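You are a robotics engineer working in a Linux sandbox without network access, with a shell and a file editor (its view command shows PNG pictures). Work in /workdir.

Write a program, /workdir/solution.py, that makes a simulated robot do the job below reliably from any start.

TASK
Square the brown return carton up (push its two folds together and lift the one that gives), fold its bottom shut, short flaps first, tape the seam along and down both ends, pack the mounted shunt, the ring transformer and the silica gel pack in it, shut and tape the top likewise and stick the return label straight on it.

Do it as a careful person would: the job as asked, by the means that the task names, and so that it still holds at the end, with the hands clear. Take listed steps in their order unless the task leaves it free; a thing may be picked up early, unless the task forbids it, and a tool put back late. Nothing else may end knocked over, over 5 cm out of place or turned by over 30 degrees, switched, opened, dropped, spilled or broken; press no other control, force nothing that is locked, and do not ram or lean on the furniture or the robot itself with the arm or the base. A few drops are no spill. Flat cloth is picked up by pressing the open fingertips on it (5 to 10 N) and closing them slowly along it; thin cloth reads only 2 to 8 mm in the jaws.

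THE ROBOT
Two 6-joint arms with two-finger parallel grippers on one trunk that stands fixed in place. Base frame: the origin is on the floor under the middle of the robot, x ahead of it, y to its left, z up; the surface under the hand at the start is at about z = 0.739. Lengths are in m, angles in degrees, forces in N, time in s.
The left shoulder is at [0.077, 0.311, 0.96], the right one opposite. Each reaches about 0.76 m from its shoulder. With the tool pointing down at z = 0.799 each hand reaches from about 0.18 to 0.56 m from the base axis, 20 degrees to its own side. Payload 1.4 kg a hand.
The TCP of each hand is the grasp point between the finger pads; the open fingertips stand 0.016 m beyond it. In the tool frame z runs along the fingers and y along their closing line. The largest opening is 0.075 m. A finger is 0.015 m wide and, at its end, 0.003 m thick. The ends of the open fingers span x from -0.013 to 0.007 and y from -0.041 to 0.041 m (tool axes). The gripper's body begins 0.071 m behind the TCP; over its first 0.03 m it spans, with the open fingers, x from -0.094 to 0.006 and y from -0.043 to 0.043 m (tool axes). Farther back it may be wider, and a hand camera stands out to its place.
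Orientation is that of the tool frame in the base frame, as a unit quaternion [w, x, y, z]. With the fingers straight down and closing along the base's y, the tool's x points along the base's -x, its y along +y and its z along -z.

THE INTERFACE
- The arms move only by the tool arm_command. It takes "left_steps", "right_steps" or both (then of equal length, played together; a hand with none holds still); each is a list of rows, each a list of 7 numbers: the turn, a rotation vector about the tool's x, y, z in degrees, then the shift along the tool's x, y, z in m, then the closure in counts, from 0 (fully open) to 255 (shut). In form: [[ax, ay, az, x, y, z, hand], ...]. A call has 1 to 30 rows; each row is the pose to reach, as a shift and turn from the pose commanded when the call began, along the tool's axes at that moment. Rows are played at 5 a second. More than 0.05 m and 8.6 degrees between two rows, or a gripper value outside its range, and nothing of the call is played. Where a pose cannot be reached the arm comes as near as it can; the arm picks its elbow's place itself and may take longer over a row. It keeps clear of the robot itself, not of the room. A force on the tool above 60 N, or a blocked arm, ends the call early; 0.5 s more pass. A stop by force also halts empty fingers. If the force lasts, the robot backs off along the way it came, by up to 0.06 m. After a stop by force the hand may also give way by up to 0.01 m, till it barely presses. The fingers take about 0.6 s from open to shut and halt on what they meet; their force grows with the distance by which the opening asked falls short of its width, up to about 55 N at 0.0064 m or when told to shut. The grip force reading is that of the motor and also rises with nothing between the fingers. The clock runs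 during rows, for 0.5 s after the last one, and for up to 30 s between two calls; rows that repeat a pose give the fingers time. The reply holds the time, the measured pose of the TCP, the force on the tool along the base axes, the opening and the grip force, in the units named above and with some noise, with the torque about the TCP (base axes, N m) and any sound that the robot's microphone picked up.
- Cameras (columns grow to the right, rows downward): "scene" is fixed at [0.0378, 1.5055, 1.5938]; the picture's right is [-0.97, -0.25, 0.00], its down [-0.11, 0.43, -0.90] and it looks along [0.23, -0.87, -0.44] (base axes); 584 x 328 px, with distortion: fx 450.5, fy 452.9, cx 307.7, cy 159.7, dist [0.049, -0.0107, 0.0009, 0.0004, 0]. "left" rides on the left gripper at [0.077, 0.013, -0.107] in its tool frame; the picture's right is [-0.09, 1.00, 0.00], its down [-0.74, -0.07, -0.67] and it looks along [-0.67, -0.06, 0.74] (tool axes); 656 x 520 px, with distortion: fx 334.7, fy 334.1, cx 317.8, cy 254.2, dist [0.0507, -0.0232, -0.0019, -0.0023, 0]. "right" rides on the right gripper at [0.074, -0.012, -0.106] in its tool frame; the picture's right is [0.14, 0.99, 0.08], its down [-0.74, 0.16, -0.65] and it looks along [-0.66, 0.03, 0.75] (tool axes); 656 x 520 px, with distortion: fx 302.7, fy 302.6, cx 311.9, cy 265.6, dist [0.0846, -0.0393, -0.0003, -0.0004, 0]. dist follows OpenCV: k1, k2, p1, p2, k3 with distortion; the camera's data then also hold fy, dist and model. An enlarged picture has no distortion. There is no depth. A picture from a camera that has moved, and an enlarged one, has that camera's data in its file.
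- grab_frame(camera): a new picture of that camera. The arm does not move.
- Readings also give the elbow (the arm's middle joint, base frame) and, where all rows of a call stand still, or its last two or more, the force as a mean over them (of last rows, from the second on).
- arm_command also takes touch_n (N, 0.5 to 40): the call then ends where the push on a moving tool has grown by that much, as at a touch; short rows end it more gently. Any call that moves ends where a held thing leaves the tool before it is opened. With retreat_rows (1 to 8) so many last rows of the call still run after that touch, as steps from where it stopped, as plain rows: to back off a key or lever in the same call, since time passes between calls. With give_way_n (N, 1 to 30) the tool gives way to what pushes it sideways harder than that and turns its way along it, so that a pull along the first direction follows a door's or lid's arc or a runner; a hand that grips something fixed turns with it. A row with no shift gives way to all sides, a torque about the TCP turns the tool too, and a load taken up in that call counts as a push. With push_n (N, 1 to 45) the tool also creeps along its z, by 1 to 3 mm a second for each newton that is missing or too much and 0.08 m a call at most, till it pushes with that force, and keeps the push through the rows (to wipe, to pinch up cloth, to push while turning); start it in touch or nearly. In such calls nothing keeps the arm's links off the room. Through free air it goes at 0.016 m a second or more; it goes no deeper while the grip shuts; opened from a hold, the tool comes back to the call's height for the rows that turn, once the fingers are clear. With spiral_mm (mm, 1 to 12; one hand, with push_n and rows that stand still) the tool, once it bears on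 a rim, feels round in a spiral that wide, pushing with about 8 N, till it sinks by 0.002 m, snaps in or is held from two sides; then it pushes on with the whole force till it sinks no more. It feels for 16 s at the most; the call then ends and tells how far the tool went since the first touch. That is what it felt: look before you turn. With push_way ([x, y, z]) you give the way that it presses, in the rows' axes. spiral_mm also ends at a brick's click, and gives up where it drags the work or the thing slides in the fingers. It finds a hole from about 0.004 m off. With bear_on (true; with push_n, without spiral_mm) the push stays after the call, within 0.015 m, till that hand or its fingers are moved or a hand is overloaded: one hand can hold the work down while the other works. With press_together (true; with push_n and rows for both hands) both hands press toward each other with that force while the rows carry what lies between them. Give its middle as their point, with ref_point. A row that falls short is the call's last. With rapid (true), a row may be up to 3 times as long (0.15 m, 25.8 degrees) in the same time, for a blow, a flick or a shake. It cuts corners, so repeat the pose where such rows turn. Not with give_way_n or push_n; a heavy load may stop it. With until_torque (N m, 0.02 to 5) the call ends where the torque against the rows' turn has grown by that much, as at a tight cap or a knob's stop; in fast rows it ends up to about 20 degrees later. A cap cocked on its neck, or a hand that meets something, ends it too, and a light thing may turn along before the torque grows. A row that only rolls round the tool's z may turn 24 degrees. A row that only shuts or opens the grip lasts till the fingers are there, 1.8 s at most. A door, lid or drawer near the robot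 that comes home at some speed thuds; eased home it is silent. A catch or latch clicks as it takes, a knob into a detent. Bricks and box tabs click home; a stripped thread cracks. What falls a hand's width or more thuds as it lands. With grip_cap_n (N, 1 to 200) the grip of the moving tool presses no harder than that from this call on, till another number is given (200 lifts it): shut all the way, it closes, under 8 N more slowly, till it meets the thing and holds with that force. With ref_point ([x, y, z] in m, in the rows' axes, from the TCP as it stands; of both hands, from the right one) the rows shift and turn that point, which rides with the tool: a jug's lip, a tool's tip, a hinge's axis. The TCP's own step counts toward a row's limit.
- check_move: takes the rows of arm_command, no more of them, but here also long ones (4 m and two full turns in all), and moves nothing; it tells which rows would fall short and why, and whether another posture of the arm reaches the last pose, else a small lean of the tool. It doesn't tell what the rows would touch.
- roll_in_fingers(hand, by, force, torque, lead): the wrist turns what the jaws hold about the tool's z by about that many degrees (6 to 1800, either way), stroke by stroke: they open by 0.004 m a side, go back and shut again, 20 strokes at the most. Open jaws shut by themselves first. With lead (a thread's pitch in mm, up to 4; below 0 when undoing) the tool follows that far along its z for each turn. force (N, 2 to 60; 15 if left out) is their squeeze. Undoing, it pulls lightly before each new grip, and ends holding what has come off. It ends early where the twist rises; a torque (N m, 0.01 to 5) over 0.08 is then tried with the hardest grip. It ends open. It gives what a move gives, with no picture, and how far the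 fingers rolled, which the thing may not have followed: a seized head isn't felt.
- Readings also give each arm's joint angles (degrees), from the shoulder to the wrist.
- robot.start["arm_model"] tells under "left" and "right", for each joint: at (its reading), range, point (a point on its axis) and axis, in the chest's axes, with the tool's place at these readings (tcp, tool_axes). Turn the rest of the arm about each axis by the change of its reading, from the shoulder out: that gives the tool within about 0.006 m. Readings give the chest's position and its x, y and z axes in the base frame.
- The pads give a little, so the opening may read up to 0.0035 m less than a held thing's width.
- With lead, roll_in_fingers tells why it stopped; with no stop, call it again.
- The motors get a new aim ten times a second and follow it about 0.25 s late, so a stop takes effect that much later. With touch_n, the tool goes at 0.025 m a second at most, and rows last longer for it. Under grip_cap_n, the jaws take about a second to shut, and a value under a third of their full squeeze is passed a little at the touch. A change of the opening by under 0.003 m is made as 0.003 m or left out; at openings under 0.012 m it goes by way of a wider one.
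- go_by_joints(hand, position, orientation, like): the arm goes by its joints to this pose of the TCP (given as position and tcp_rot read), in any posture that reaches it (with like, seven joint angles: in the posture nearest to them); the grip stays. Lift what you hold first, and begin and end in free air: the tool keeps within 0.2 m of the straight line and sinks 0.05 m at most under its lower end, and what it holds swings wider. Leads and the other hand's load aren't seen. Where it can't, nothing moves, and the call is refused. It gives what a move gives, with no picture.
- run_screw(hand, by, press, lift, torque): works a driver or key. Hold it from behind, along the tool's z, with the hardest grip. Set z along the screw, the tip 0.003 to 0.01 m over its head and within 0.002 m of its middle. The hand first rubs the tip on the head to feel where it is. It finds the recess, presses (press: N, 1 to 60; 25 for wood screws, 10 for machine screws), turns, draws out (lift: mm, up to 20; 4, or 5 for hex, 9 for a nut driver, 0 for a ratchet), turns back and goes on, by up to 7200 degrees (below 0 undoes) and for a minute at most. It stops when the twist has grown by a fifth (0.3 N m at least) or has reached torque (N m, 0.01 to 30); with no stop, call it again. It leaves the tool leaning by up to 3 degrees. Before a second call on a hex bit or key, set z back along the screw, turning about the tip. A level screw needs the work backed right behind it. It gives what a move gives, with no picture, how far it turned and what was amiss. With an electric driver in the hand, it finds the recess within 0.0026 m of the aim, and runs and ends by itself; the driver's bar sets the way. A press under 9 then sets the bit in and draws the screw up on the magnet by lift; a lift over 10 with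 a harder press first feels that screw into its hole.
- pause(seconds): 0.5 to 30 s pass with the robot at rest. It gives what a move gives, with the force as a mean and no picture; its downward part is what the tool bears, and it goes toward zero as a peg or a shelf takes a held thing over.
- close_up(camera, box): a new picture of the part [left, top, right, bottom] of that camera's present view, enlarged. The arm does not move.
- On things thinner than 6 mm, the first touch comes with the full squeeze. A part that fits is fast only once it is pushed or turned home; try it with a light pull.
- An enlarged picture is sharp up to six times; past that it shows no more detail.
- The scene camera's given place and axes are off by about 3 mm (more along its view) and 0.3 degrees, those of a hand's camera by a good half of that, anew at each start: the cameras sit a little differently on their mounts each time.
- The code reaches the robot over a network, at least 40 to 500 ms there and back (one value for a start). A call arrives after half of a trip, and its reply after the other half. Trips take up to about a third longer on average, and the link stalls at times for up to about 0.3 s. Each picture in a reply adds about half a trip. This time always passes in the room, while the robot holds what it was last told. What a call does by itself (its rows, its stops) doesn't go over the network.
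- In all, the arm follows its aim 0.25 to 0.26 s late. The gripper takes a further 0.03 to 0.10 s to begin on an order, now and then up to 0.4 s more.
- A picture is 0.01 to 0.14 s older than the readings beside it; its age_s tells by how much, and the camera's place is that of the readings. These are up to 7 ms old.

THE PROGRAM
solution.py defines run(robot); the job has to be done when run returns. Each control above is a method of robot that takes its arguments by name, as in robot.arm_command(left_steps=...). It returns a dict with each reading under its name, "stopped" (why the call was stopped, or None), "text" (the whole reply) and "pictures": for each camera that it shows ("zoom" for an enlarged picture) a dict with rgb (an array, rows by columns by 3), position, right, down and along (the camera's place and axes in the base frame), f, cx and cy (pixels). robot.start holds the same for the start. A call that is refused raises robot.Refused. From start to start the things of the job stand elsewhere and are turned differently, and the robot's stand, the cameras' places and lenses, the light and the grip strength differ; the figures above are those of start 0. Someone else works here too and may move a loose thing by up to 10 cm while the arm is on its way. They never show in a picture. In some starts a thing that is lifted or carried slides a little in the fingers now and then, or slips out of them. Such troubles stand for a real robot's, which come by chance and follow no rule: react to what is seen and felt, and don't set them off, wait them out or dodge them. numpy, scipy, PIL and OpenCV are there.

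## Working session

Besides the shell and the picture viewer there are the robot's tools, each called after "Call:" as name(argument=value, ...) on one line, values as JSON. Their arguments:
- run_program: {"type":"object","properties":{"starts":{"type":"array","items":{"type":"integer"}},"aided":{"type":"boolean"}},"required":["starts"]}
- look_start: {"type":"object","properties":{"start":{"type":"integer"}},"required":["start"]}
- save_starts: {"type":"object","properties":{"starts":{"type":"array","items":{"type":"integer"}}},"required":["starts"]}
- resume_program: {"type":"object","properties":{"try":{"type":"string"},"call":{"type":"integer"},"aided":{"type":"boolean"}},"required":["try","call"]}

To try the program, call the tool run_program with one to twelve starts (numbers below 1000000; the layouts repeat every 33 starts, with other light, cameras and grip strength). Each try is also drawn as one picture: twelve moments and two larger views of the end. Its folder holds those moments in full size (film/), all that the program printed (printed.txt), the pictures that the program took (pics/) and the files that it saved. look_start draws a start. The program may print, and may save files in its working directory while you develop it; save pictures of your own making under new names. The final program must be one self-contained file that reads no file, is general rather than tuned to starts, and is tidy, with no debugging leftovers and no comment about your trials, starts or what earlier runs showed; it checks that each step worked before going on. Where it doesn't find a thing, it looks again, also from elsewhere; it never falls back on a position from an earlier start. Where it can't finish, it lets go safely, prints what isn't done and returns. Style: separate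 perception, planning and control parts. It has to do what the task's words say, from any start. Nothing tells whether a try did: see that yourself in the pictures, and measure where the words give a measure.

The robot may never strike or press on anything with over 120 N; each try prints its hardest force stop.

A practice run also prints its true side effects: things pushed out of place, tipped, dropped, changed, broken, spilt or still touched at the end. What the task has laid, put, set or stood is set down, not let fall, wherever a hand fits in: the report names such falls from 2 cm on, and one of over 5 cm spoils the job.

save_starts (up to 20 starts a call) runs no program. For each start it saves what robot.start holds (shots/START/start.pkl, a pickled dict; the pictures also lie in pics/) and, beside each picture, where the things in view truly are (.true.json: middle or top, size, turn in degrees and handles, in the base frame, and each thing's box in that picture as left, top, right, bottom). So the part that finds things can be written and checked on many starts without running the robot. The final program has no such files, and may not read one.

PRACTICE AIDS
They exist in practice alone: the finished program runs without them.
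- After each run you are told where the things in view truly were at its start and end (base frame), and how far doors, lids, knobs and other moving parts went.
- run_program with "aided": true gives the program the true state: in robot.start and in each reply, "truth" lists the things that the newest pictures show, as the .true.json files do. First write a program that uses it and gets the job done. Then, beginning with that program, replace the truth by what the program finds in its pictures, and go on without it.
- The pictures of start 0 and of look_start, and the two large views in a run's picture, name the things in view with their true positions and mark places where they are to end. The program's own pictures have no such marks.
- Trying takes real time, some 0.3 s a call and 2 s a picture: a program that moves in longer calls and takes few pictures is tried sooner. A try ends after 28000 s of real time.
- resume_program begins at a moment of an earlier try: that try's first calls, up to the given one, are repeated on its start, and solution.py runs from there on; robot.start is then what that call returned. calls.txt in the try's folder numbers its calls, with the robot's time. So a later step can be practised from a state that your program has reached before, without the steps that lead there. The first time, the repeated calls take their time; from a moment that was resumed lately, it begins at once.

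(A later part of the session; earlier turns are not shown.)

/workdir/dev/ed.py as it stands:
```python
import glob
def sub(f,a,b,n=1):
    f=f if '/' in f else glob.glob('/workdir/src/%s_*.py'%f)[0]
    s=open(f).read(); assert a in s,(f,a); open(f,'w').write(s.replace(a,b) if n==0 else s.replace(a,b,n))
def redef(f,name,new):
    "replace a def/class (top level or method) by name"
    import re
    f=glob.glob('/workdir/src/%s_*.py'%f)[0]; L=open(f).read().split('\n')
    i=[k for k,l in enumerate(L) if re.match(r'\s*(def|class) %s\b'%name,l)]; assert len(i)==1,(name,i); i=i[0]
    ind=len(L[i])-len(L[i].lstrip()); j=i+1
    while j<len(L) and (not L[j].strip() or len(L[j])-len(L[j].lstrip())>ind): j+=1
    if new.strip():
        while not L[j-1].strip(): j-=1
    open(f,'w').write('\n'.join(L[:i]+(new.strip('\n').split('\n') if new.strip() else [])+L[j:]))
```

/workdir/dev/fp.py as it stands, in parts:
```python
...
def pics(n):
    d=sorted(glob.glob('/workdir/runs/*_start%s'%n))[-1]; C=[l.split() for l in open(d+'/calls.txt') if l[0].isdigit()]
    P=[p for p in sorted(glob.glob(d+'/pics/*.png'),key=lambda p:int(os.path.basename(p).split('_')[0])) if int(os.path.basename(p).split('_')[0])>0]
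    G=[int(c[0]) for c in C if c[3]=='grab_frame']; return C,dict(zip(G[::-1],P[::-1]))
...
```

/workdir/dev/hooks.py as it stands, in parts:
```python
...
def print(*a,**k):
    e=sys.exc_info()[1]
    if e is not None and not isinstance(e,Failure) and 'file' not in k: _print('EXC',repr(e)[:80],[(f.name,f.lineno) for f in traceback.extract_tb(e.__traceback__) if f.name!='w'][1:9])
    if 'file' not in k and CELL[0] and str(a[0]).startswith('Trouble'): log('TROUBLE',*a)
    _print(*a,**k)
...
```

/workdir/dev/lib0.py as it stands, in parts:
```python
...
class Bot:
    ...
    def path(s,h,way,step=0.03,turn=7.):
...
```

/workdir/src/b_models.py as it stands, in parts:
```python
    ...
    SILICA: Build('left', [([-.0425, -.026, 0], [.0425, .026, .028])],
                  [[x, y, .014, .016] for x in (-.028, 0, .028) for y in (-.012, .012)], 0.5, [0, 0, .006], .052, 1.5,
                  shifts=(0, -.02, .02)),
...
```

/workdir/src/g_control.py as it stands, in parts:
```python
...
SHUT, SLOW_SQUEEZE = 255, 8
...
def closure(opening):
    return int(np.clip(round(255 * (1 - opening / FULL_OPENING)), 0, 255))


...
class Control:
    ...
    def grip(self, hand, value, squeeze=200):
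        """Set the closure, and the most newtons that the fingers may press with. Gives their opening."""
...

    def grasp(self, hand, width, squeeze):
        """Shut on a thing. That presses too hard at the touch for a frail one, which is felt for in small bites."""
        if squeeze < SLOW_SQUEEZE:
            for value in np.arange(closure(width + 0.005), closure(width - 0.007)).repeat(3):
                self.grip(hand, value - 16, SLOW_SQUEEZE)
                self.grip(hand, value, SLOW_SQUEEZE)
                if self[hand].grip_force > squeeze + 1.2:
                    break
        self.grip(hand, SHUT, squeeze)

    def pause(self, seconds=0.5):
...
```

Call:
run_program(starts=[218,283,327,340], aided=true)

```text
start 218: the program ran to its end; ended at 1085 s after 775 calls; force stops 0; side effects: ret gel broken; ret gel is still touched; picture: runs/102_start218/film.png
truly, at the start (base frame, m): brown return carton middle [0.414, 0.092, 0.748], turned -3.0 degrees; mounted shunt middle [0.296, 0.326, 0.76], turned 106.0 degrees; brown return carton inside top [0.411, 0.043, 0.824], turned -3.0 degrees; ring transformer middle [0.443, 0.341, 0.765], turned 140.0 degrees; silica gel pack middle [0.393, 0.477, 0.759], turned -63.0 degrees; return label middle [0.677, -0.362, 0.821], turned -66.0 degrees; brown return carton left bottom flap middle [0.374, 0.004, 0.754], turned to 0.0 degrees (shut 90.0, open 0.0); brown return carton left top flap middle [0.384, 0.184, 0.754], turned to 0.0 degrees (shut 90.0, open 0.0); brown return carton front bottom flap middle [0.408, -0.002, 0.748], turned to 0.0 degrees (shut 90.0, open 0.0); brown return carton front top flap middle [0.419, 0.186, 0.748], turned to 0.0 degrees (shut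 90.0, open 0.0); brown return carton left wall middle [0.379, 0.094, 0.754], turned to 2.0 degrees (shut 90.0, open 0.0); brown return carton back top flap middle [0.569, 0.177, 0.757], turned to 0.0 degrees (shut 90.0, open 0.0); brown return carton back bottom flap middle [0.558, -0.01, 0.757], turned to 0.0 degrees (shut 90.0, open 0.0); red tape gun middle [0.539, -0.181, 0.775], turned 9.0 degrees; brown return carton back wall middle [0.563, 0.084, 0.757], turned to 178.0 degrees (shut 90.0, open 0.0); brown return carton right top flap middle [0.604, 0.171, 0.75], turned to -0.0 degrees (shut 90.0, open 0.0)
truly, at the end (base frame, m): brown return carton middle [0.414, 0.092, 0.748], turned -3.0 degrees; mounted shunt middle [0.296, 0.326, 0.76], turned 106.0 degrees; brown return carton inside top [0.411, 0.043, 0.824], turned -3.0 degrees; ring transformer middle [0.443, 0.341, 0.765], turned 140.0 degrees; silica gel pack middle [0.391, 0.478, 0.759], turned -63.0 degrees; return label middle [0.677, -0.362, 0.821], turned -66.0 degrees; label feeder middle [0.701, -0.352, 0.783], turned -66.0 degrees; red tape gun middle [0.539, -0.181, 0.775], turned 9.0 degrees; brown return carton front top flap middle [0.419, 0.186, 0.748], turned to 0.0 degrees (shut 90.0, open 0.0); brown return carton left top flap middle [0.384, 0.184, 0.754], turned to 0.0 degrees (shut 90.0, open 0.0); brown return carton back top flap middle [0.569, 0.177, 0.757], turned to 0.0 degrees (shut 90.0, open 0.0); brown return carton back bottom flap middle [0.558, -0.01, 0.757], turned to 0.0 degrees (shut 90.0, open 0.0); brown return carton left wall middle [0.379, 0.094, 0.754], turned to 2.0 degrees (shut 90.0, open 0.0); brown return carton back wall middle [0.563, 0.084, 0.757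], turned to 178.0 degrees (shut 90.0, open 0.0); brown return carton front bottom flap middle [0.408, -0.002, 0.748], turned to 0.0 degrees (shut 90.0, open 0.0); brown return carton left bottom flap middle [0.374, 0.004, 0.754], turned to 0.0 degrees (shut 90.0, open 0.0)
truly, parts that move: brown return carton left bottom flap turns from 90 (shut) to 0 (open) degrees: 0 at the start, 0 to 0 on the way, 0 at the end; brown return carton left top flap turns from 90 (shut) to 0 (open) degrees: 0 at the start, 0 to 0 on the way, 0 at the end; brown return carton front bottom flap turns from 90 (shut) to 0 (open) degrees: 0 at the start, 0 to 0 on the way, 0 at the end; brown return carton front top flap turns from 90 (shut) to 0 (open) degrees: 0 at the start, 0 to 0 on the way, 0 at the end; brown return carton left wall turns from 90 (shut) to 0 (open) degrees: 2 at the start, 2 to 2 on the way, 2 at the end; brown return carton back top flap turns from 90 (shut) to 0 (open) degrees: 0 at the start, 0 to 0 on the way, 0 at the end; brown return carton back bottom flap turns from 90 (shut) to 0 (open) degrees: 0 at the start, 0 to 0 on the way, 0 at the end; brown return carton back wall turns from 90 (shut) to 0 (open) degrees: 178 at the start, 178 to 178 on the way, 178 at the end
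[88: 54.9/2.7 54.7/3.7 54.7/3.7 54.7/3.6] [65: 54.7/3.3 54.7/3.0 54.7/3.6] [65: 54.9/3.2 54.9/3.1 54.9/3.1] [71: 53.8/6.3 53.8/5.9 53.8/5.5] [83: 54.2/3.9 54.2/3.7 54.2/3.4] [87: 53.2/6.0 45.5/11.0 40.7/14.2 37.7/15.0 38.4/3.1 CRACK] [249: 35.4/16.9 35.6/5.2]
fail the silica gel pack is not in the hand
DONE
real 542 cpu 28

start 283: the program ran to its end; ended at 1237 s after 754 calls; force stops 0; side effects: ret gel broken; picture: runs/102_start283/film.png
truly, at the start (base frame, m): brown return carton middle [0.384, 0.079, 0.745], turned -81.0 degrees; mounted shunt middle [0.636, 0.345, 0.759], turned -130.0 degrees; brown return carton inside top [0.335, 0.071, 0.822], turned -81.0 degrees; ring transformer middle [0.263, 0.411, 0.762], turned 2.0 degrees; silica gel pack middle [0.333, 0.31, 0.757], turned 47.0 degrees; return label middle [0.468, -0.492, 0.819], turned -81.0 degrees; label feeder middle [0.493, -0.488, 0.781], turned -81.0 degrees; brown return carton left wall middle [0.379, 0.113, 0.752], turned to 2.0 degrees (shut 90.0, open 0.0); brown return carton left bottom flap middle [0.29, 0.1, 0.752], turned to 0.0 degrees (shut 90.0, open 0.0); brown return carton left top flap middle [0.467, 0.127, 0.752], turned to 0.0 degrees (shut 90.0, open 0.0); brown return carton front bottom flap middle [0.291, 0.065, 0.745], turned to 0.0 degrees (shut 90.0, open 0.0); red tape gun middle [0.469, -0.251, 0.773], turned 23.0 degrees; brown return carton front top flap middle [0.477, 0.093, 0.745], turned to 0.0 degrees (shut 90.0, open 0.0); brown return carton right bottom flap middle [0.323, -0.118, 0.748], turned to -0.0 degrees (shut 90.0, open 0.0); brown return carton back bottom flap middle [0.314, -0.084, 0.755], turned to 0.0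 degrees (shut 90.0, open 0.0); brown return carton right wall middle [0.412, -0.105, 0.748], turned to 2.0 degrees (shut 90.0, open 0.0)
truly, at the end (base frame, m): brown return carton middle [0.384, 0.079, 0.745], turned -81.0 degrees; mounted shunt middle [0.636, 0.345, 0.759], turned -130.0 degrees; brown return carton inside top [0.335, 0.071, 0.822], turned -81.0 degrees; ring transformer middle [0.263, 0.411, 0.762], turned 2.0 degrees; silica gel pack middle [0.336, 0.314, 0.757], turned 4.0 degrees; return label middle [0.468, -0.492, 0.819], turned -81.0 degrees; brown return carton left wall middle [0.379, 0.113, 0.752], turned to 2.0 degrees (shut 90.0, open 0.0); brown return carton left bottom flap middle [0.29, 0.1, 0.752], turned to 0.0 degrees (shut 90.0, open 0.0); label feeder middle [0.493, -0.488, 0.781], turned -81.0 degrees; brown return carton left top flap middle [0.467, 0.127, 0.752], turned to 0.0 degrees (shut 90.0, open 0.0); brown return carton front bottom flap middle [0.291, 0.065, 0.745], turned to 0.0 degrees (shut 90.0, open 0.0); brown return carton front top flap middle [0.477, 0.093, 0.745], turned to 0.0 degrees (shut 90.0, open 0.0); red tape gun middle [0.469, -0.251, 0.773], turned 23.0 degrees; brown return carton back wall middle [0.406, -0.07, 0.755], turned to 178.0 degrees (shut 90.0, open 0.0); brown return carton back bottom flap middle [0.314, -0.084, 0.755], turned to 0.0 degrees (shut 90.0, open 0.0); brown return carton back top flap middle [0.499, -0.056, 0.755], turned to 0.0 degrees (shut 90.0, open 0.0)
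truly, parts that move: brown return carton left wall turns from 90 (shut) to 0 (open) degrees: 2 at the start, 2 to 2 on the way, 2 at the end; brown return carton left bottom flap turns from 90 (shut) to 0 (open) degrees: 0 at the start, 0 to 0 on the way, 0 at the end; brown return carton left top flap turns from 90 (shut) to 0 (open) degrees: 0 at the start, 0 to 0 on the way, 0 at the end; brown return carton front bottom flap turns from 90 (shut) to 0 (open) degrees: 0 at the start, 0 to 0 on the way, 0 at the end; brown return carton front top flap turns from 90 (shut) to 0 (open) degrees: 0 at the start, 0 to 0 on the way, 0 at the end; brown return carton right bottom flap turns from 90 (shut) to 0 (open) degrees: -0 at the start, -0 to -0 on the way, -0 at the end; brown return carton back bottom flap turns from 90 (shut) to 0 (open) degrees: 0 at the start, 0 to 0 on the way, 0 at the end; brown return carton right wall turns from 90 (shut) to 0 (open) degrees: 2 at the start, 2 to 2 on the way, 2 at the end
[116: 49.6/2.7 49.3/3.6 49.3/3.4 49.3/4.2] [71: 49.6/2.7 49.3/3.0 49.3/2.6 49.3/2.6] [77: 48.0/5.3 48.0/5.9 48.0/5.8] [89: 48.4/3.0 48.4/3.4 48.4/3.4] [95: 48.7/2.5 48.4/3.0 48.4/3.0 48.4/2.8] [91: 48.4/3.6 48.4/3.4 48.4/3.2] [95: 48.7/2.4 48.4/4.2 48.4/4.2 48.4/4.1]
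w 50.1 at rest 48.4/3.8 x 21 [-4.  4. 14.]
plain 47.4/5.7 46.2/7.0 45.0/7.2 CRACK 45.3/6.2 45.3/4.1 44.3/6.8 44.3/6.1 42.2/7.9
w 50.1 at rest 42.2/8.2 x 21 [-5.  5. 14.]
DONE
real 642 cpu 31

start 327: the program ran to its end; ended at 1200 s after 712 calls; force stops 0; side effects: ret gel broken; picture: runs/102_start327/film.png
truly, at the start (base frame, m): brown return carton middle [0.405, 0.128, 0.743], turned -91.0 degrees; mounted shunt middle [0.519, 0.299, 0.757], turned -19.0 degrees; brown return carton inside top [0.355, 0.129, 0.82], turned -91.0 degrees; ring transformer middle [0.303, 0.291, 0.759], turned -113.0 degrees; silica gel pack middle [0.621, 0.395, 0.755], turned 84.0 degrees; return label middle [0.628, -0.374, 0.817], turned -86.0 degrees; brown return carton back bottom flap middle [0.309, -0.021, 0.752], turned to 0.0 degrees (shut 90.0, open 0.0); brown return carton right bottom flap middle [0.312, -0.056, 0.746], turned to -0.0 degrees (shut 90.0, open 0.0); brown return carton left bottom flap middle [0.316, 0.164, 0.75], turned to 0.0 degrees (shut 90.0, open 0.0); brown return carton back wall middle [0.403, -0.022, 0.752], turned to 178.0 degrees (shut 90.0, open 0.0); brown return carton front bottom flap middle [0.311, 0.129, 0.743], turned to 0.0 degrees (shut 90.0, open 0.0); brown return carton left wall middle [0.406, 0.163, 0.75], turned to 2.0 degrees (shut 90.0, open 0.0); brown return carton back top flap middle [0.497, -0.023, 0.752], turned to 0.0 degrees (shut 90.0, open 0.0); brown return carton left top flap middle [0.496, 0.162, 0.75], turned to 0.0 degrees (shut 90.0, open 0.0); brown return carton front top flap middle [0.499, 0.127, 0.743], turned to 0.0 degrees (shut 90.0, open 0.0); red tape gun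 middle [0.408, -0.283, 0.771], turned 18.0 degrees
truly, at the end (base frame, m): brown return carton middle [0.405, 0.128, 0.743], turned -91.0 degrees; mounted shunt middle [0.402, 0.353, 0.757], turned -76.0 degrees; brown return carton inside top [0.355, 0.129, 0.82], turned -91.0 degrees; ring transformer middle [0.303, 0.291, 0.759], turned -113.0 degrees; silica gel pack middle [0.529, 0.374, 0.755], turned 119.0 degrees; return label middle [0.628, -0.374, 0.817], turned -86.0 degrees; label feeder middle [0.654, -0.373, 0.779], turned -86.0 degrees; brown return carton left top flap middle [0.496, 0.162, 0.75], turned to 0.0 degrees (shut 90.0, open 0.0); red tape gun middle [0.408, -0.283, 0.771], turned 18.0 degrees; brown return carton left wall middle [0.406, 0.163, 0.75], turned to 2.0 degrees (shut 90.0, open 0.0); brown return carton front top flap middle [0.499, 0.127, 0.743], turned to 0.0 degrees (shut 90.0, open 0.0); brown return carton left bottom flap middle [0.316, 0.164, 0.75], turned to 0.0 degrees (shut 90.0, open 0.0); brown return carton front bottom flap middle [0.311, 0.129, 0.743], turned to 0.0 degrees (shut 90.0, open 0.0); leaflet middle [0.733, 0.086, 0.874], turned -86.0 degrees; brown return carton back top flap middle [0.497, -0.023, 0.752], turned to 0.0 degrees (shut 90.0, open 0.0); brown return carton back wall middle [0.403, -0.022, 0.752], turned to 178.0 degrees (shut 90.0, open 0.0)
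truly, parts that move: brown return carton back bottom flap turns from 90 (shut) to 0 (open) degrees: 0 at the start, 0 to 0 on the way, 0 at the end; brown return carton right bottom flap turns from 90 (shut) to 0 (open) degrees: -0 at the start, -0 to -0 on the way, -0 at the end; brown return carton left bottom flap turns from 90 (shut) to 0 (open) degrees: 0 at the start, 0 to 0 on the way, 0 at the end; brown return carton back wall turns from 90 (shut) to 0 (open) degrees: 178 at the start, 178 to 178 on the way, 178 at the end; brown return carton front bottom flap turns from 90 (shut) to 0 (open) degrees: 0 at the start, 0 to 0 on the way, 0 at the end; brown return carton left wall turns from 90 (shut) to 0 (open) degrees: 2 at the start, 2 to 2 on the way, 2 at the end; brown return carton back top flap turns from 90 (shut) to 0 (open) degrees: 0 at the start, 0 to 0 on the way, 0 at the end; brown return carton left top flap turns from 90 (shut) to 0 (open) degrees: 0 at the start, 0 to 0 on the way, 0 at the end
[150: 47.7/3.8 47.7/3.3 47.7/3.4] [65: 47.9/3.0 47.9/3.4 47.9/3.0] [71: 47.9/2.5 47.7/4.2 47.7/3.8 47.7/4.6] [65: 47.9/3.1 47.9/3.2 47.9/2.6] [65: 47.9/2.8 47.9/2.6 47.9/2.6] [71: 47.9/2.6 47.7/3.9 47.7/4.0 47.7/3.7] [75: 47.9/2.6 47.7/4.1 47.7/4.4 47.7/4.5]
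w 50.3 at rest 47.7/4.6 x 21 [-2.  4. 14.]
plain 44.1/5.6 CRACK 43.5/8.0 42.9/5.1 42.2/5.3 41.6/5.1 41.2/8.0 41.4/6.0 41.6/5.5
w 50.3 at rest 41.6/5.8 x 21 [-2.  4. 16.]
DONE
real 643 cpu 43

start 340: the program ran to its end; ended at 897 s after 590 calls; force stops 0; side effects: none; picture: runs/102_start340/film.png
truly, at the start (base frame, m): brown return carton middle [0.438, 0.078, 0.741], turned -86.0 degrees; mounted shunt middle [0.48, 0.294, 0.755], turned 171.0 degrees; brown return carton inside top [0.389, 0.074, 0.818], turned -86.0 degrees; ring transformer middle [0.608, 0.338, 0.758], turned -124.0 degrees; silica gel pack middle [0.622, 0.187, 0.753], turned -145.0 degrees; return label middle [0.577, -0.429, 0.814], turned -86.0 degrees; brown return carton back bottom flap middle [0.354, -0.078, 0.75], turned to 0.0 degrees (shut 90.0, open 0.0); brown return carton back wall middle [0.448, -0.072, 0.75], turned to 178.0 degrees (shut 90.0, open 0.0); brown return carton left bottom flap middle [0.346, 0.107, 0.747], turned to 0.0 degrees (shut 90.0, open 0.0); brown return carton front bottom flap middle [0.344, 0.071, 0.741], turned to 0.0 degrees (shut 90.0, open 0.0); brown return carton left wall middle [0.436, 0.113, 0.747], turned to 2.0 degrees (shut 90.0, open 0.0); red tape gun middle [0.46, -0.297, 0.768], turned 27.0 degrees; brown return carton back top flap middle [0.542, -0.066, 0.75], turned to 0.0 degrees (shut 90.0, open 0.0); brown return carton left top flap middle [0.526, 0.119, 0.747], turned to 0.0 degrees (shut 90.0, open 0.0); brown return carton front top flap middle [0.532, 0.084, 0.741], turned to 0.0 degrees (shut 90.0, open 0.0)
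truly, at the end (base frame, m): brown return carton middle [0.438, 0.078, 0.741], turned -86.0 degrees; mounted shunt middle [0.48, 0.294, 0.755], turned 171.0 degrees; brown return carton inside top [0.389, 0.074, 0.818], turned -86.0 degrees; ring transformer middle [0.608, 0.338, 0.758], turned -124.0 degrees; silica gel pack middle [0.636, 0.214, 0.753], turned -176.0 degrees; return label middle [0.577, -0.429, 0.814], turned -86.0 degrees; brown return carton left top flap middle [0.526, 0.119, 0.747], turned to 0.0 degrees (shut 90.0, open 0.0); brown return carton front top flap middle [0.532, 0.084, 0.741], turned to 0.0 degrees (shut 90.0, open 0.0); label feeder middle [0.603, -0.427, 0.777], turned -86.0 degrees; brown return carton left wall middle [0.436, 0.113, 0.747], turned to 2.0 degrees (shut 90.0, open 0.0); red tape gun middle [0.46, -0.297, 0.768], turned 27.0 degrees; leaflet middle [0.831, 0.034, 0.872], turned -86.0 degrees; brown return carton left bottom flap middle [0.346, 0.107, 0.747], turned to 0.0 degrees (shut 90.0, open 0.0); brown return carton back top flap middle [0.542, -0.066, 0.75], turned to 0.0 degrees (shut 90.0, open 0.0); brown return carton front bottom flap middle [0.344, 0.071, 0.741], turned to 0.0 degrees (shut 90.0, open 0.0); brown return carton right top flap middle [0.54, -0.101, 0.743], turned to -0.0 degrees (shut 90.0, open 0.0)
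truly, parts that move: brown return carton back bottom flap turns from 90 (shut) to 0 (open) degrees: 0 at the start, 0 to 0 on the way, 0 at the end; brown return carton back wall turns from 90 (shut) to 0 (open) degrees: 178 at the start, 178 to 178 on the way, 178 at the end; brown return carton left bottom flap turns from 90 (shut) to 0 (open) degrees: 0 at the start, 0 to 0 on the way, 0 at the end; brown return carton front bottom flap turns from 90 (shut) to 0 (open) degrees: 0 at the start, 0 to 0 on the way, 0 at the end; brown return carton left wall turns from 90 (shut) to 0 (open) degrees: 2 at the start, 2 to 2 on the way, 2 at the end; brown return carton back top flap turns from 90 (shut) to 0 (open) degrees: 0 at the start, 0 to 0 on the way, 0 at the end; brown return carton left top flap turns from 90 (shut) to 0 (open) degrees: 0 at the start, 0 to 0 on the way, 0 at the end; brown return carton front top flap turns from 90 (shut) to 0 (open) degrees: 0 at the start, 0 to 0 on the way, 0 at the end
[94: 53.1/3.8 53.1/4.0 53.1/3.5] [67: 53.5/2.4 53.1/4.4 53.1/4.0 53.1/4.1] [65: 53.1/3.8 53.1/4.4 53.1/4.0] [61: 53.3/3.2 53.3/2.9 53.3/2.7] [59: 53.3/3.9 53.3/3.6 53.3/3.8] [65: 53.5/2.4 53.3/4.7 53.3/4.1 53.3/4.4] [65: 53.3/4.1 53.3/4.3 53.3/3.9]
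w 52.9 at rest 53.3/3.9 x 28 [ 2.  4. 19.]
plain 52.6/7.4 52.6/7.5 52.7/5.6 52.7/5.7 52.6/7.6 52.6/7.0 52.6/7.9 52.6/6.6
w 52.9 at rest 52.6/7.3 x 28 [ 5.  4. 14.]
DONE
real 465 cpu 30
```

```bash
cd /workdir; sed -n 1,24p src/i_handling.py; sed -n 100,215p src/i_handling.py; sed -n 16,62p src/g_control.py
```

```text
# ======================================================================== control: handling loose things


def load(arm, thing):
    """Note that a hand holds a thing."""
    balls, grip = thing.balls(), thing.grip
    middle = grip.local(balls[:, :3].mean(0))
    arm.carry(np.column_stack([grip.local(balls[:, :3]), balls[:, 3]]), thing.build.weight, middle,
              grip.local(ROLLER) if thing.name == GUN else middle)


def holds(cell, thing):
    """Tell by the fingers' opening whether a thing is in the hand. If not, it is taken to lie below."""
    arm = cell.bot[thing.hand]
    if (0.7 if thing.face == thing.name else 0.45) * thing.width() < arm.opening < thing.width() + 0.012:
        return True
    if thing.grip is not None:
        pose = arm.pose * thing.grip.inverse()
        thing.pose = Pose([*pose.p[:2], thing.home.p[2]], rot(Z, heading(pose.R[:, 0])))
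    thing.grip, thing.lost = None, True
    arm.carry()
    return False


    return norm(thing.pose.p - before.p) > 0.025


def make_room(cell, thing, zone):
    """Move a neighbour that bars the access to a thing. Tells whether there was one that could be moved."""
    for other in cell.neighbours(thing):
        grips = Grips(other)
        now = grip_scores(cell, other, grips)
        if in_zone(other, access(thing)) and np.isfinite(now.max()):
            try:
                k, place = plan_parking(cell, other, grips, now, upright_scores(grips), zone + access(thing))
            except Failure:
                continue
            if pick(cell, other, grips, k):
                put(cell, other, place)
            return True
    return False


def make_ready(cell, thing, grips, wanted, zone=Boxes()):
    """Bring a thing to lie outside a zone and so that one of the wanted grips can take it. Gives that grip."""
    checked = hook = False
    for _ in range(10):
        now = grip_scores(cell, thing, grips)
        if np.isfinite((now + wanted).max()) and not in_zone(thing, zone):
            return (now + wanted).argmax()
        if np.isfinite(now.max()):
            k, place = plan_parking(cell, thing, grips, now, wanted, zone)
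            if pick(cell, thing, grips, k):
                put(cell, thing, place)
        elif not checked:
            cell.see_around(thing)
            checked = True
        elif not (make_room(cell, thing, zone) or pull(cell, thing, hook)):
            hook = not hook
    raise Failure('the %s cannot be brought within reach' % thing.name)


def fetch(cell, thing, grips, wanted):
    """Take a thing with one of the wanted grips, and give that."""
    for _ in range(3):
        k = make_ready(cell, thing, grips, wanted)
        if pick(cell, thing, grips, k):
            return k
    raise Failure('the %s does not stay in its place' % thing.name)


def clear_zone(cell, zone):
    """Move the goods and the gun out of a zone."""
    for thing in sorted(cell.things.values(), key=lambda t: norm(t.pose.p - arm_base(t.hand))):
        if thing.name != LABEL and in_zone(thing, zone):
            grips = Grips(thing)
            make_ready(cell, thing, grips, upright_scores(grips), zone)


def let_go(cell):
    """Stop pressing, draw both hands back, and put down what they hold, clear of flaps that may have sprung up."""
    bot = cell.bot
    bot.pause(1.0)
    held = [thing for thing in cell.things.values() if thing.grip is not None and holds(cell, thing)]
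    busy = [arm for arm in bot.arms.values() if not arm.idle]
    for arm in busy:
        arm.bearing, arm.aim = False, np.clip(arm.q, JOINT_LOW + 4, JOINT_HIGH - 4)
    if busy:
        with contextlib.suppress(Failure):
            bot.move({arm.hand: [Step(arm.goal, force=0 * Z)] for arm in busy})
    for arm in busy:
        if all(thing.hand != arm.hand for thing in held):
            arm.carry()
            bot.grip(arm.hand, min(arm.grip, closure(arm.opening + 0.025)))
        with contextlib.suppress(Failure):
            bot.go(arm.hand, Step(plan_retreat(cell, arm.hand), force=0 * Z))
        arm.idle = True
    for thing in held:
        cell.carton, *cell.doubts = sorted([cell.carton] + cell.doubts, key=lambda carton: carton.flaps.sum())
        put_aside(cell, thing)
        bot[thing.hand].idle = True


def find_lost(cell, thing):
    """Find a thing again. Goods in the carton stay there, as do those that were lost over it and show nowhere else."""
    packing = thing.name in GOODS and cell.carton.upper_end == TOP
    try:
        if not (packing and cell.find_inside(thing)):
            cell.see_around(thing)
    except Failure:
        if not (packing and cell.within_walls(thing)):
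            raise
    if packing and thing.lost:
        cell.note_packed(thing)


def look_anew(cell):
    """Find the carton and what has been lost."""
    if cell.things:
        cell.see_carton()
    for thing in [thing for thing in cell.things.values() if thing.lost]:
        find_lost(cell, thing)



class Arm:
    """One arm's state: its readings, the pose it was told, and the true pose and force that this aims at."""

    def __init__(self, hand, model, reply):
        self.hand, self.model = hand, model
        self.read(reply)
        self.told, self.aim, self.grip = read_pose(reply, hand), self.q, closure(self.opening)
        self.force, self.spring, self.shortfalls = np.zeros(3), np.zeros(6), []
        self.bearing, self.adrift, self.idle, self.squeeze = False, True, True, 200
        self.carry()

    def carry(self, balls=np.zeros((0, 4)), weight=0.0, middle=np.zeros(3), point=np.zeros(3)):
        """Note what the hand holds: its shape, weight and middle, and the point that it works with (tool frame)."""
        self.load_balls, self.weight, self.middle, self.point = balls, weight, middle, point

    def halt(self, told):
        """A stop of either arm takes the tension out of both."""
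        self.told, self.aim, self.force, self.spring, self.adrift = told, self.q, np.zeros(3), np.zeros(6), True

    def read(self, reply):
        self.reading, self.opening = read_pose(reply, self.hand), reply[self.hand + '_grip_width']
        self.q, self.grip_force = inverse(self.hand, self.reading.p, self.reading.R), reply[self.hand + '_grip_force']

    @property
    def pose(self):
        return self.model.tool(self.q)

    @property
    def goal(self):
        return self.model.tool(self.aim)

    def told_joints(self):
        return inverse(self.hand, self.told.p, self.told.R)

    def tool_balls(self):
        return np.vstack([gripper_balls(self.opening), self.load_balls])

    def balls(self):
        centres, radii = arm_balls(self.model, self.q[None], self.tool_balls())
        return centres[0], radii

    def keep_out(self):
        """Balls round the arm where it is and where it was told to be: the robot keeps the other arm off these."""
        centres, radii = self.balls()
        told, told_radii = arm_balls(self.model.as_read(), self.told_joints(), np.zeros((0, 4)))
        return np.vstack([centres, told]), np.concatenate([radii, told_radii])
```

```bash
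cd /workdir && sed -n 1,57p src/d_finding.py; sed -n 97,231p src/d_finding.py; sed -n 160,214p src/h_workcell.py
```

```text
# ======================================================================== perception: finding things on the table


def block(x, y, z):
    return corners(*zip(x, y, z))


def disc(x, y, radius, z):
    angle, height = grid(range(0, 360, 20), z)
    return vectors(x + radius * cosd(angle), y + radius * sind(angle), height)


class Looks:
    """How a thing looks: convex parts (points, kind of surface, weight), the lowest first.

    Its origin lies `level` above the table, its markings `top` above that, and its size varies by `spread`.
    Where it `stands_out`, its surroundings are unlike its lowest part. A match has to be better than `least`."""

    def __init__(self, level, top, spread, *parts, stands_out=False, least=0.6):
        self.level, self.top, self.spread, self.parts = level, top, spread, parts
        self.stands_out, self.least = stands_out, least
        self.radius = max(norm(points[:, :2]).max() for points, _, _ in parts)
        self.kinds = {kind for _, kind, _ in parts}


FLAT, PACKED_SHUNT, STUCK_LABEL = 'flat carton', 'shunt in the carton', 'label on the carton'
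SHUNT_ON_SIDE, SHUNT_ON_BACK = 'shunt on its side', 'shunt on its back'
OTHER_FACES = {SHUNT: (SHUNT_ON_SIDE, SHUNT_ON_BACK)}
LOOKS = {
    SHUNT: Looks(0, .02, .05, (block((-.0625, .0625), (-.018, .018), (0, .009)), 'black', 1),
                 (block((-.0545, -.023), (-.0127, .0127), (.016, .023)), 'brass', .5),
                 (block((.023, .0545), (-.0127, .0127), (.016, .023)), 'brass', .5), stands_out=True),
    SHUNT_ON_SIDE: Looks(0, .03, .05, (block((-.0625, -.027), (-.0155, -.004), (0, .036)), 'black', 1),
                         (block((.027, .0625), (-.0155, -.004), (0, .036)), 'black', 1),
                         (block((-.0545, -.023), (-.003, .009), (.018, .031)), 'brass', .5),
                         (block((.023, .0545), (-.003, .009), (.018, .031)), 'brass', .5), stands_out=True),
    SHUNT_ON_BACK: Looks(0, .03, .05, (block((-.0625, .0625), (-.018, .018), (.02, .031)), 'black', 1),
                         stands_out=True),
    RING: Looks(0, .025, .05, (disc(0, 0, .0275, (0, .032)), 'red', 1),
                (block((-.018, .018), (.024, .043), (0, .032)), 'red', 1),
                (disc(0, 0, .01, (.033,)), 'hole', .5), stands_out=True),
    SILICA: Looks(0, .028, .05, (block((-.0425, .0425), (-.026, .026), (.02, .028)), 'white', .1),
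                  (block((-.03, .03), (.004, .013), (.028, .028)), 'blue', 1),
                  (block((-.03, .03), (-.0135, -.0045), (.028, .028)), 'blue', 1)),
    GUN: Looks(.029, .022, 0, (block((-.1535, -.023), (-.0285, -.0065), (-.021, .021)), 'red', 1),
               (disc(.034, .008, .054, (-.024, .024)), 'warm', .1), (disc(.034, .008, .036, (.026,)), 'red', 1)),
    LABEL: Looks(.075, 0, 0, (block((-.06, .06), (-.026, .084), (-.01, 0)), 'dark', 1),
                 (block((-.038, .038), (-.057, .057), (0, 0)), 'white', 1),
                 (block((-.029, .029), (-.004, .046), (0, 0)), 'print', .3),
                 (block((-.028, .028), (-.041, -.019), (0, 0)), 'grey', .3)),
    FLAT: Looks(CARD / 2, .008, 0, (block((-.11, .26), (-.13, .13), (0, .01)), 'card', 1))}
LOOKS[STUCK_LABEL] = Looks(0, 0, 0, *LOOKS[LABEL].parts[1:])
LOOKS[PACKED_SHUNT] = Looks(0, .02, .05, (LOOKS[SHUNT].parts[0][0], 'rim', 1),
                            (block((-.021, .021), (-.009, .009), (.019, .02)), 'island', 1),
                            *((points, 'island', 2) for points, _, _ in LOOKS[SHUNT].parts[1:]), least=0.75)


    def mean(self, kind, unseen=0.4):
        total = sum(seen * kinds[kind] for seen, kinds in zip(self.seen, self.kinds))
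        return np.float32((total + 0.05 * unseen) / (sum(self.seen) + 0.05))

    def _paint(self, looks, pose, scale, eye, corner, size):
        """Which part of a thing covers each cell of a window, as seen from a place."""
        image = np.zeros(size, np.uint8)
        for number, (points, _, _) in enumerate(looks.parts, 1):
            rays = pose(points * scale) - eye
            cells = (eye + rays * (corner[2] - eye[2]) / np.minimum(rays[:, 2:], -0.01) - corner)[:, :2] / self.step
            cells -= 0.4 * np.sign(cells - cells.mean(0))
            cv2.fillConvexPoly(image, cv2.convexHull(np.rint(16 * cells).astype(np.int32)), number, shift=4)
        return image

    def guesses(self, looks, allowed, count):
        """The places and turns at which a thing's top view matches best."""
        half = int(looks.radius / self.step) + 2
        means = {kind: self.mean(kind) - 0.5 for kind in looks.kinds}
        corner, yaws, scores = np.array([-half * self.step, -half * self.step, 0]), np.arange(0, 360, 10.0), []
        for yaw in yaws:
            image = self._paint(looks, Pose(0 * X, rot(Z, yaw)), 1, 100 * Z, corner, (2 * half + 1,) * 2)
            parts = [cv2.filter2D(means[kind], -1, np.float32(image == k) / (image == k).sum())
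                     for k, (_, kind, _) in enumerate(looks.parts, 1)]
            scores.append(np.where(allowed, np.mean(parts, 0) + np.min(parts, 0), -9))
        best, found = np.max(scores, 0), []
        for _ in range(count):
            cell = np.unravel_index(best.argmax(), best.shape)
            if best[cell] > -0.6:
                found.append((self.points[cell] - looks.top * Z, yaws[np.argmax([s[cell] for s in scores])]))
            best[norm(self.points - self.points[cell]) < 0.6 * looks.radius] = -9
        return found

    def refine(self, looks, place, yaw, scale=1.0):
        """Fit a thing's outlines near a guess."""
        reach = looks.radius * 1.15 + 0.04
        low, high = (np.maximum((place + s * reach - self.points[0, 0]) / self.step, 0).astype(int) for s in (-1, 1))
        window = np.s_[low[1]:high[1], low[0]:high[0]]
        corner, size = self.points[low[1], low[0]], self.seen[0][window].shape
        near = norm((self.points[window] - place)[..., :2]) < looks.radius
        k = np.argmax([(seen[window][near] > 0).mean() ** 3 * unit(eye - place)[2] / norm(eye - place)
                       for seen, eye in zip(self.seen, self.eyes)])
        seen, weights = self.seen[k][window] > 0, np.array([weight for _, _, weight in looks.parts])

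        def unpack(x):
            return Pose(place + 0.01 * np.array([x[0], x[1], 0]), rot(Z, yaw + 8 * x[2])), scale + looks.spread * x[3]

        def tally(x):
            image = self._paint(looks, *unpack(x), self.eyes[k], corner, size)
            parts = [(image == j, self.kinds[k][kind][window]) for j, (_, kind, _) in enumerate(looks.parts, 1)]
            return np.array([(kind[part] @ seen[part], seen[part].sum(), part.sum()) for part, kind in parts]).T

        def cost(x):
            matched, shown, _ = tally(x)
            return (2 * x[3] ** 2 + 0.2 * x[:3] @ x[:3]) * 1e-5 / self.step ** 2 - weights @ (matched - 0.5 * shown)

        x = np.zeros(4)
        for width in (1, 0.3):
            x = minimize(cost, x, method='Nelder-Mead', options={
                'initial_simplex': x + width * (np.eye(5, 4) - 0.2), 'xatol': 0.02, 'fatol': 1, 'maxfev': 150}).x
        matched, shown, whole = tally(x)
        shares = np.minimum((matched + 3) / (shown + 5), 1)
        if looks.stands_out:
            bare = np.uint8(self._paint(looks, *unpack(x), self.eyes[k], corner, size) == 0)
            around = seen & (np.abs(cv2.distanceTransform(bare, cv2.DIST_L2, 3) * self.step - 0.011) < 0.005)
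            shares *= ramp(self.kinds[k][looks.parts[0][1]][window][around].sum() / (around.sum() + 1), 0.6, 0.25)
        return Sighting(*unpack(x), (shares.mean() + shares.min()) / 2, shown @ weights / (whole @ weights + 1))


class Sighting:
    """Where a thing was seen, its size against the usual one, how well it matched and how much of it showed."""

    def __init__(self, pose, scale, match, visible):
        self.pose, self.scale, self.match, self.visible = pose, scale, match, visible


def find_thing(name, views, table, near, within, taken=Boxes()):
    """The best sighting of a thing within some distance of a point and outside other things, or None."""
    looks = LOOKS[name]
    centre, radius = np.array([*near[:2], table + looks.level + looks.top]), within + looks.radius + 0.03
    chart = Chart(views, centre, radius, max(0.001, radius / 190), looks.kinds)
    if not chart.eyes:
        return None

    def allowed(points, slack):
        return (norm((points - near)[..., :2]) < within + slack) & (taken.distance(points) > 0.005)

    guesses = chart.guesses(looks, allowed(chart.points, 0), 3 if within > 0.05 else 1)
    found = [chart.refine(looks, place, yaw + turn) for place, yaw in guesses for turn in (0, 180)]
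    found = [s for s in found if s.match > looks.least and s.visible > 0.4 and allowed(s.pose.p + looks.top * Z, 0.015)]
    return max(found, key=lambda s: s.match + 0.2 * s.visible, default=None)


def find_lying(name, *where):
    """A thing as it is seen on the table, or None. To count as lying on another face, nearly all of it has to show."""
    for face in (name, *OTHER_FACES.get(name, ())):
        sighting = find_thing(face, *where)
        if sighting and (face == name or sighting.visible > 0.85):
            return Thing(name, sighting.pose, sighting.scale, face)
    return None


def confirm_thing(thing, view):
    """A sighting of a thing close to where it is taken to be, or None."""
    looks = LOOKS[thing.face]
    chart = Chart([view], thing.pose.p + looks.top * Z, 1.15 * looks.radius + 0.04, 0.001, looks.kinds)
    if not chart.eyes:
        return None
    sighting = chart.refine(looks, thing.pose.p, heading(thing.pose.R[:, 0]), thing.scale)
    return sighting if sighting.match > 0.6 and sighting.visible > 0.15 else None


def gun_grip(view, tool, grip):
    """The tool's pose on the gun, by where its red hub and handle show. It may have slid and turned from `grip`."""
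    pixels = np.column_stack(grid(*(np.arange(3.0, size, 7) for size in view.free.shape[::-1])))
    hue = view.sample(view.colour, pixels)[:, 1:] - view.grey
    red = ramp(np.minimum(hue @ [1, -0.8], hue[:, 0]), .25, .45) - 0.5
    eye, rays = tool.local(view.pose.p), view.rays(pixels) @ tool.R

    def moved(x):
        return Pose(grip.p + 0.01 * vectors(x[..., 0], 0, x[..., 1]), rot(Y, 5 * x[..., 2]) @ grip.R)

    def cost(x):
        start, lines = moved(x)(eye)[..., None, :], rays @ np.swapaxes(moved(x).R, -1, -2)
        hub, handle = (start + lines * (z - start[..., 2:]) / np.minimum(lines[..., 2:], -1e-3) for z in (HUB[2], .021))
        outside = np.minimum(norm(hub - HUB) - .036, (np.abs(handle[..., :2] + [.072, .0175]) - [.048, .0105]).max(-1))
        return np.hypot(x, 0.3) @ [1, 12, 1] - ramp(outside, .001, -.001) @ red

    guesses = np.column_stack(grid(range(-7, 3), range(3), range(-9, 3)))
    first = guesses[cost(guesses).argmin()] + 0.5 * np.eye(4, 3, -1)
    return moved(minimize(cost, first[0], method='Nelder-Mead', tol=0.01, options={'initial_simplex': first}).x)


TABLE_WIDTH = 1.2


            views.append(self.watch('left', np.array([0.48, y, self.table]), 0.42))
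        raise Failure('the edges of the table were not found')

    def past_carton(self, view):
        view.hide(self.carton.panels.corners().reshape(-1, 3))
        return view

    def taken(self, name):
        """Where a thing cannot lie."""
        return self.room(name, 'table') + self.off_table()

    def search(self, name, views, hint=None):
        """Find a thing on its side of the table, with more pictures from elsewhere as long as it doesn't show.

        It counts as found in a picture that is aimed at it."""
        hand, views = BUILDS[name].hand, list(views)
        middle, taken = self.desk([0.25, 0.33 * SIDE[hand], 0]), self.taken(name)
        hint = hint or find_lying(name, views, self.table, middle, 0.36, taken)
        spots = itertools.cycle(((0, 0), (0.18, -0.2), (0.15, 0.12), (-0.1, 0.12), (-0.1, -0.2), (0.1, -0.1)))
        for _ in range(9):
            near = hint.pose.p if hint else middle + np.append(next(spots), 0) * [1, SIDE[hand], 0]
            views.append(self.past_carton(self.watch(hand, near, 0.3 if hint else 0.38)))
            seen = find_lying(name, views[-1:], self.table, near, 0.05 if hint else 0.25, taken)
            if seen and hint:
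                return seen
            hint = seen or (None if hint else find_lying(name, views, self.table, middle, 0.36, taken))
        raise Failure('the %s was not found' % name)

    def see(self, thing):
        """Find a thing anew."""
        view = self.past_carton(self.watch(thing.hand, thing.pose.p, 0.32))
        seen = find_lying(thing.name, [view], self.table, thing.pose.p, 0.14, self.taken(thing.name))
        if seen is None or norm(seen.pose.p - thing.pose.p) > 0.04:
            seen = self.search(thing.name, [view], seen)
        thing.pose, thing.face, thing.lost = seen.pose, seen.face, False

    def neighbours(self, thing):
        return [other for other in self.things.values()
                if other.name not in (thing.name, LABEL) and norm(other.pose.p - thing.pose.p) < 0.22]

    def see_around(self, thing):
        """Find a thing anew, and also those near it, which may have been pushed."""
        self.see(thing)
        for other in self.neighbours(thing):
            with contextlib.suppress(Failure):
                self.see(other)

    def glance(self, thing):
        """Tell from where the hand is whether a thing still lies in its place, and note that more exactly."""
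        sighting = confirm_thing(thing, self.past_carton(self.bot.look(thing.hand)))
        if sighting is None or norm(sighting.pose.p - thing.pose.p) > 0.02 or sighting.pose.angle_to(thing.pose) > 15:
            return False
        thing.pose = sighting.pose
        return True
```

```bash
cd /workdir && python3 - <<'EOF'
import sys; sys.path.insert(0,'dev')
from ed import *
redef('g','grasp','''    def grasp(self, hand, width, squeeze):
        """Take hold of a thing. Shutting would crush a frail one, so the fingers feel for that in small bites."""
        if squeeze < SLOW_SQUEEZE:
            for value in np.arange(closure(width + 0.005), closure(width - 0.007)).repeat(3).tolist():
                self.grip(hand, value - 16, SLOW_SQUEEZE)
                self.grip(hand, value, SLOW_SQUEEZE)
                if self[hand].grip_force > squeeze:
                    return
        self.grip(hand, SHUT, squeeze)
''')
sub('b','.052, 1.5,','.052, 2.7,')
sub('i','''    arm = cell.bot[thing.hand]
    if (0.7 if''','''    arm = cell.bot[thing.hand]
    if arm.grip_force < 1:
        cell.bot.grip(thing.hand, SHUT, thing.build.squeeze)
    if (0.7 if''')
from fp import *
C,P=pics('333')
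print([(k,C[k-1][1]) for k in sorted(P) if 680<k<800])
EOF
python3 dev/fp.py 333 | head -2; sed -n 76,101p src/i_handling.py; sed -n 1,27p src/f_plans.py; sed -n 148,183p src/f_plans.py; grep -n "^class Options" -A48 src/e_planning.py
```

```text
[(681, '1613.7'), (693, '1638.3'), (695, '1643.2'), (697, '1650.3'), (702, '1659.3'), (714, '1683.5'), (716, '1686.8'), (719, '1694.2'), (730, '1714.3'), (733, '1720.8'), (735, '1726.9'), (737, '1734.3'), (739, '1739.6'), (741, '1745.2'), (743, '1750.8'), (746, '1759.7'), (748, '1764.9'), (750, '1770.2'), (752, '1775.6'), (754, '1781.5'), (757, '1791.6'), (759, '1797.2'), (761, '1802.7'), (763, '1808.3'), (765, '1812.4'), (767, '1817.4'), (769, '1822.3'), (771, '1828.2'), (774, '1839.6'), (776, '1845.2'), (778, '1850.1'), (780, '1855.2'), (783, '1863.0'), (785, '1866.4'), (787, '1871.7'), (789, '1877.5'), (791, '1882.7'), (793, '1888.1'), (795, '1892.9'), (798, '1902.0')]
333 let_go 540 1311.4 [543, 550, 552, 554, 557, 562]
333 let_go 724 1706.1 [702, 714, 716, 719, 730, 733, 735, 737, 739, 741, 743, 746, 748]
    thing.grip, place = plan_putting(cell, thing)
    put(cell, thing, place)


def pull(cell, thing, hook, force=4.0):
    """Press on a thing and draw it within reach. Tells whether it came along.

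    The hand is braced for as much drag as there turns out to be, so that this doesn't tilt it off its pad."""
    bot, hand, before = cell.bot, thing.hand, thing.pose
    way, opening = plan_pull(cell, thing, force, hook)
    bot.grip(hand, closure(opening))
    cell.travel(hand, way[0])
    bot.settle(hand)
    bot.settle(hand, way[1], 0.003)
    thing.lost, drag = True, 0.35 * force * unit(way[2].p - way[1].p)
    bot.go(hand, Step(way[1], force=-force * Z), Step(way[1], force=drag - force * Z), pace=0.008)
    for _ in range(4):
        bot.go(hand, Step(way[2], force=drag - force * Z), pace=0.008)
        lag = (way[2].p - bot[hand].pose.p) * [1, 1, 0]
        if norm(lag) < 0.007:
            break
        drag = drag + 110 * lag
        drag /= max(1, norm(drag) / force)
    bot.go(hand, Step(way[2] - lag, force=-force * Z), Step(way[2] - lag, force=0 * Z), way[3], pace=0.008)
    thing.pose = before + 0.8 * (way[2].p - lag - way[1].p) * [1, 1, 0]
    cell.see_around(thing)
# ======================================================================== planning: the moves of the job

DOWN = frame(-Z, x=-X)
ACROSS, ASLANT, PACKING = -90.0, -28.0, -126.0
SHIFTS = {ACROSS: np.zeros(3), ASLANT: np.array([0.03, -0.04, 0]), PACKING: np.array([-0.005, 0.03, 0])}
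LABEL_LANE = Boxes.between([-.06, -.2, -.075], [.06, 0, 0])


def tips(points, R, sink=0.003):
    """Tool poses whose fingertips reach a little beyond these points."""
    return Pose(points, R) * Pose(sink * Z - TIP)


def best_of(plans, what):
    """Of several (options, ...) the one with the best way."""
    plan = max(plans, key=lambda p: p[0].score[0])
    if plan[0].margins[0, 0] < -3 or plan[0].margins[0, 1] < -8:
        raise Failure('no arm can ' + what)
    return plan


def best_pair(options, enough=0.03):
    """For each hand the rank of the way that goes best with the other hand's."""
    _, right, left = options['right'].beside(options['left'], enough)
    return {'left': left, 'right': right}


def plan_retreat(cell, hand):
    """A pose a little way off from where a hand is, with as much room as can be had."""
    arm = cell.bot[hand]
    poses = arm.pose + 0.05 * unit(vectors(*grid((-1, 0, 1), (-1, 0, 1), (0.01, 1, 2))) - arm.pose.R[:, 2])
    q = arm.model.joints(poses)
    return poses[np.argmax(cell.space(hand).clearance(q) + np.minimum(joint_margin(q), 0))]


def plan_pull(cell, thing, force, hook):
    """A way to draw a far thing nearer, or one that lies against the robot away, and the fingers' opening.

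    The upper pad bears on its top while the lower finger stays in front of it; or both hook over its far edge."""
    box, balls, drop = thing.boxes(), thing.balls(), 0.008 if hook else LOOKS[thing.name].top - 0.005
    too_near = box.C[0, 0] < 0.33
    veer, drift, lean, finger = grid(range(-30, 31, 10), (-30, 0, 30), range(35, 71, 5), (1, -1))
    facing = rot(Z, (180 if too_near else heading(box.C[0] - arm_base(thing.hand))) + veer)
    x, y, _ = np.moveaxis((thing.pose(balls[:, :3]) - box.C[0]) @ facing, 2, 0)
    chord = np.sqrt(np.maximum((balls[:, 3] + 0.005) ** 2 - y ** 2, 0))
    if hook:
        ahead, opening = ((x + chord) * (chord > 0)).max(1) + drop / cosd(lean), np.zeros(len(lean))
    else:
        ahead, opening = ((x - chord + 0.006) * (chord > 0)).min(1), drop / sind(lean)
    shift = -0.1 * (facing @ rot(Z, drift))[..., 0]
    point = box.C[0] + (box.H[0, 2] - drop) * Z + ahead[:, None] * facing[..., 0]
    axes = facing @ rot(Y, -lean) @ frame(-Z, y=X) @ rot(Z, 90 - 90 * finger)
    pose = Pose(point, axes) * Pose(np.outer(finger * opening / 2, Y) - TIP)
    ways = Pose.row([pose + 0.015 * Z - 0.04 * pose.R[..., 2], pose + 0.003 * Z,
                     pose + shift / 3, pose + shift / 1.5, pose + shift, pose + 1.2 * shift + 0.04 * Z])
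    room = cell.room(thing.name, 'table')
    free = (room + cell.off_table()).distance(box.C[0] + np.linspace(0.5 * shift, shift, 3)).min(0)
    cost = lean / 30 + np.abs(drift) / 60 - 2 * merit(free, 0.08)
    cell.bot[thing.hand].carry(point=TIP)
    options = Options(cell.bot[thing.hand], ways, room, cell.table_box(), cost, 0.03,
                      np.outer([0, 1, 1, 1, 1, 0], -force * Z), bare=0.03)
    return best_of([(options,)], 'reach the ' + thing.name)[0].ways[0][[0, 1, -2, -1]], opening[options.index[0]]

98:class Options:
99-    """The best of many ways (n x m poses) that one hand could take.
100-
101-    The whole arm keeps clear of `room`. All of it but the last `bare` metres of the fingers keeps clear of `work`,
102-    which is given once or for each of the m stages. `forces` are those that the tool is to exert at the stages.
103-    Postures near those at which the arm has fallen short count against a way.
104-    `index`, `score` and `ways` list the best ones; `scores` rates all, with minus infinity for those that won't do."""
105-
106-    def __init__(self, arm, ways, room, work=Boxes(), cost=0.0, opening=0.0, forces=np.zeros(3),
107-                 bare=0.035, keep=50, least=0):
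108-        q = arm.model.joints(ways)
109-        asked = q + arm.twist(q, np.asarray(forces), arm.point) + arm.twist(q, arm.weight * Z, arm.middle)
110-        jump = np.abs(np.diff(q, axis=1, prepend=q[:, :1])).max(2)
111-        margin = np.min([joint_margin(q), joint_margin(asked), 75 - jump], (0, 2))
112-        repeats = sum(ramp(np.abs(q - posture).max(2).min(1), 20, 8) for posture in arm.shortfalls)
113-        score = merit(margin, 15) - cost - 2 * repeats
114-        best = np.argsort(-score)[:max(1, min(15 * keep, (margin > 0).sum()))]
115-        tool = np.vstack([gripper_balls(opening), arm.load_balls])
116-        centres, radii = arm_balls(arm.model, q[best], tool)
117-        counted = np.ones(len(radii), bool)
118-        counted[:len(tool)] = tool[:, 2] < TIP[2] - bare
119-        counted[len(tool) - len(arm.load_balls):len(tool)] = bare == 0
120-        stages = [work] * q.shape[1] if isinstance(work, Boxes) else work
121-        work_gap = np.min([(w.distance(centres[:, k, counted]) - radii[counted]).min(1)
122-                           for k, w in enumerate(stages)], 0)
123-        told, told_radii = arm_balls(arm.model.as_read(), asked[best], gripper_balls(opening))
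124-        room_gap = np.minimum(((room + ROBOT_BODY).distance(centres) - radii).min((1, 2)),
125-                              (ROBOT_BODY.distance(told) - told_radii).min((1, 2)) - 0.005)
126-        score = score[best] + 2 * merit(room_gap, 0.025) + 2 * merit(work_gap, 0.012)
127-        self.scores = np.full(len(q), -np.inf)
128-        self.scores[best] = np.where((margin[best] > least) & (np.minimum(room_gap, work_gap) > -0.002), score, -np.inf)
129-        kept = np.argsort(-score)[:keep]
130-        self.index, self.score, self.ways = best[kept], score[kept], ways[best[kept]]
131-        self.margins = np.column_stack([margin[self.index], 1e3 * room_gap[kept], 1e3 * work_gap[kept]])
132-        self.true, self.told = (centres[kept], radii), (told[kept], told_radii)
133-
134-    def beside(self, other, enough):
135-        """The best pair of ways for both hands: its score and its rank among the options of each hand."""
136-        gaps = np.array([np.minimum(ball_gaps((self.true[0][k], self.true[1]), other.true),
137-                                    ball_gaps((self.told[0][k], self.told[1]), other.told) - 0.01).min(1)
138-                         for k in range(len(self.index))])
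139-        score = self.score[:, None] + other.score + 2 * merit(gaps, enough)
140-        i, j = np.unravel_index(score.argmax(), score.shape)
141-        return score[i, j], i, j
142-
143-
```

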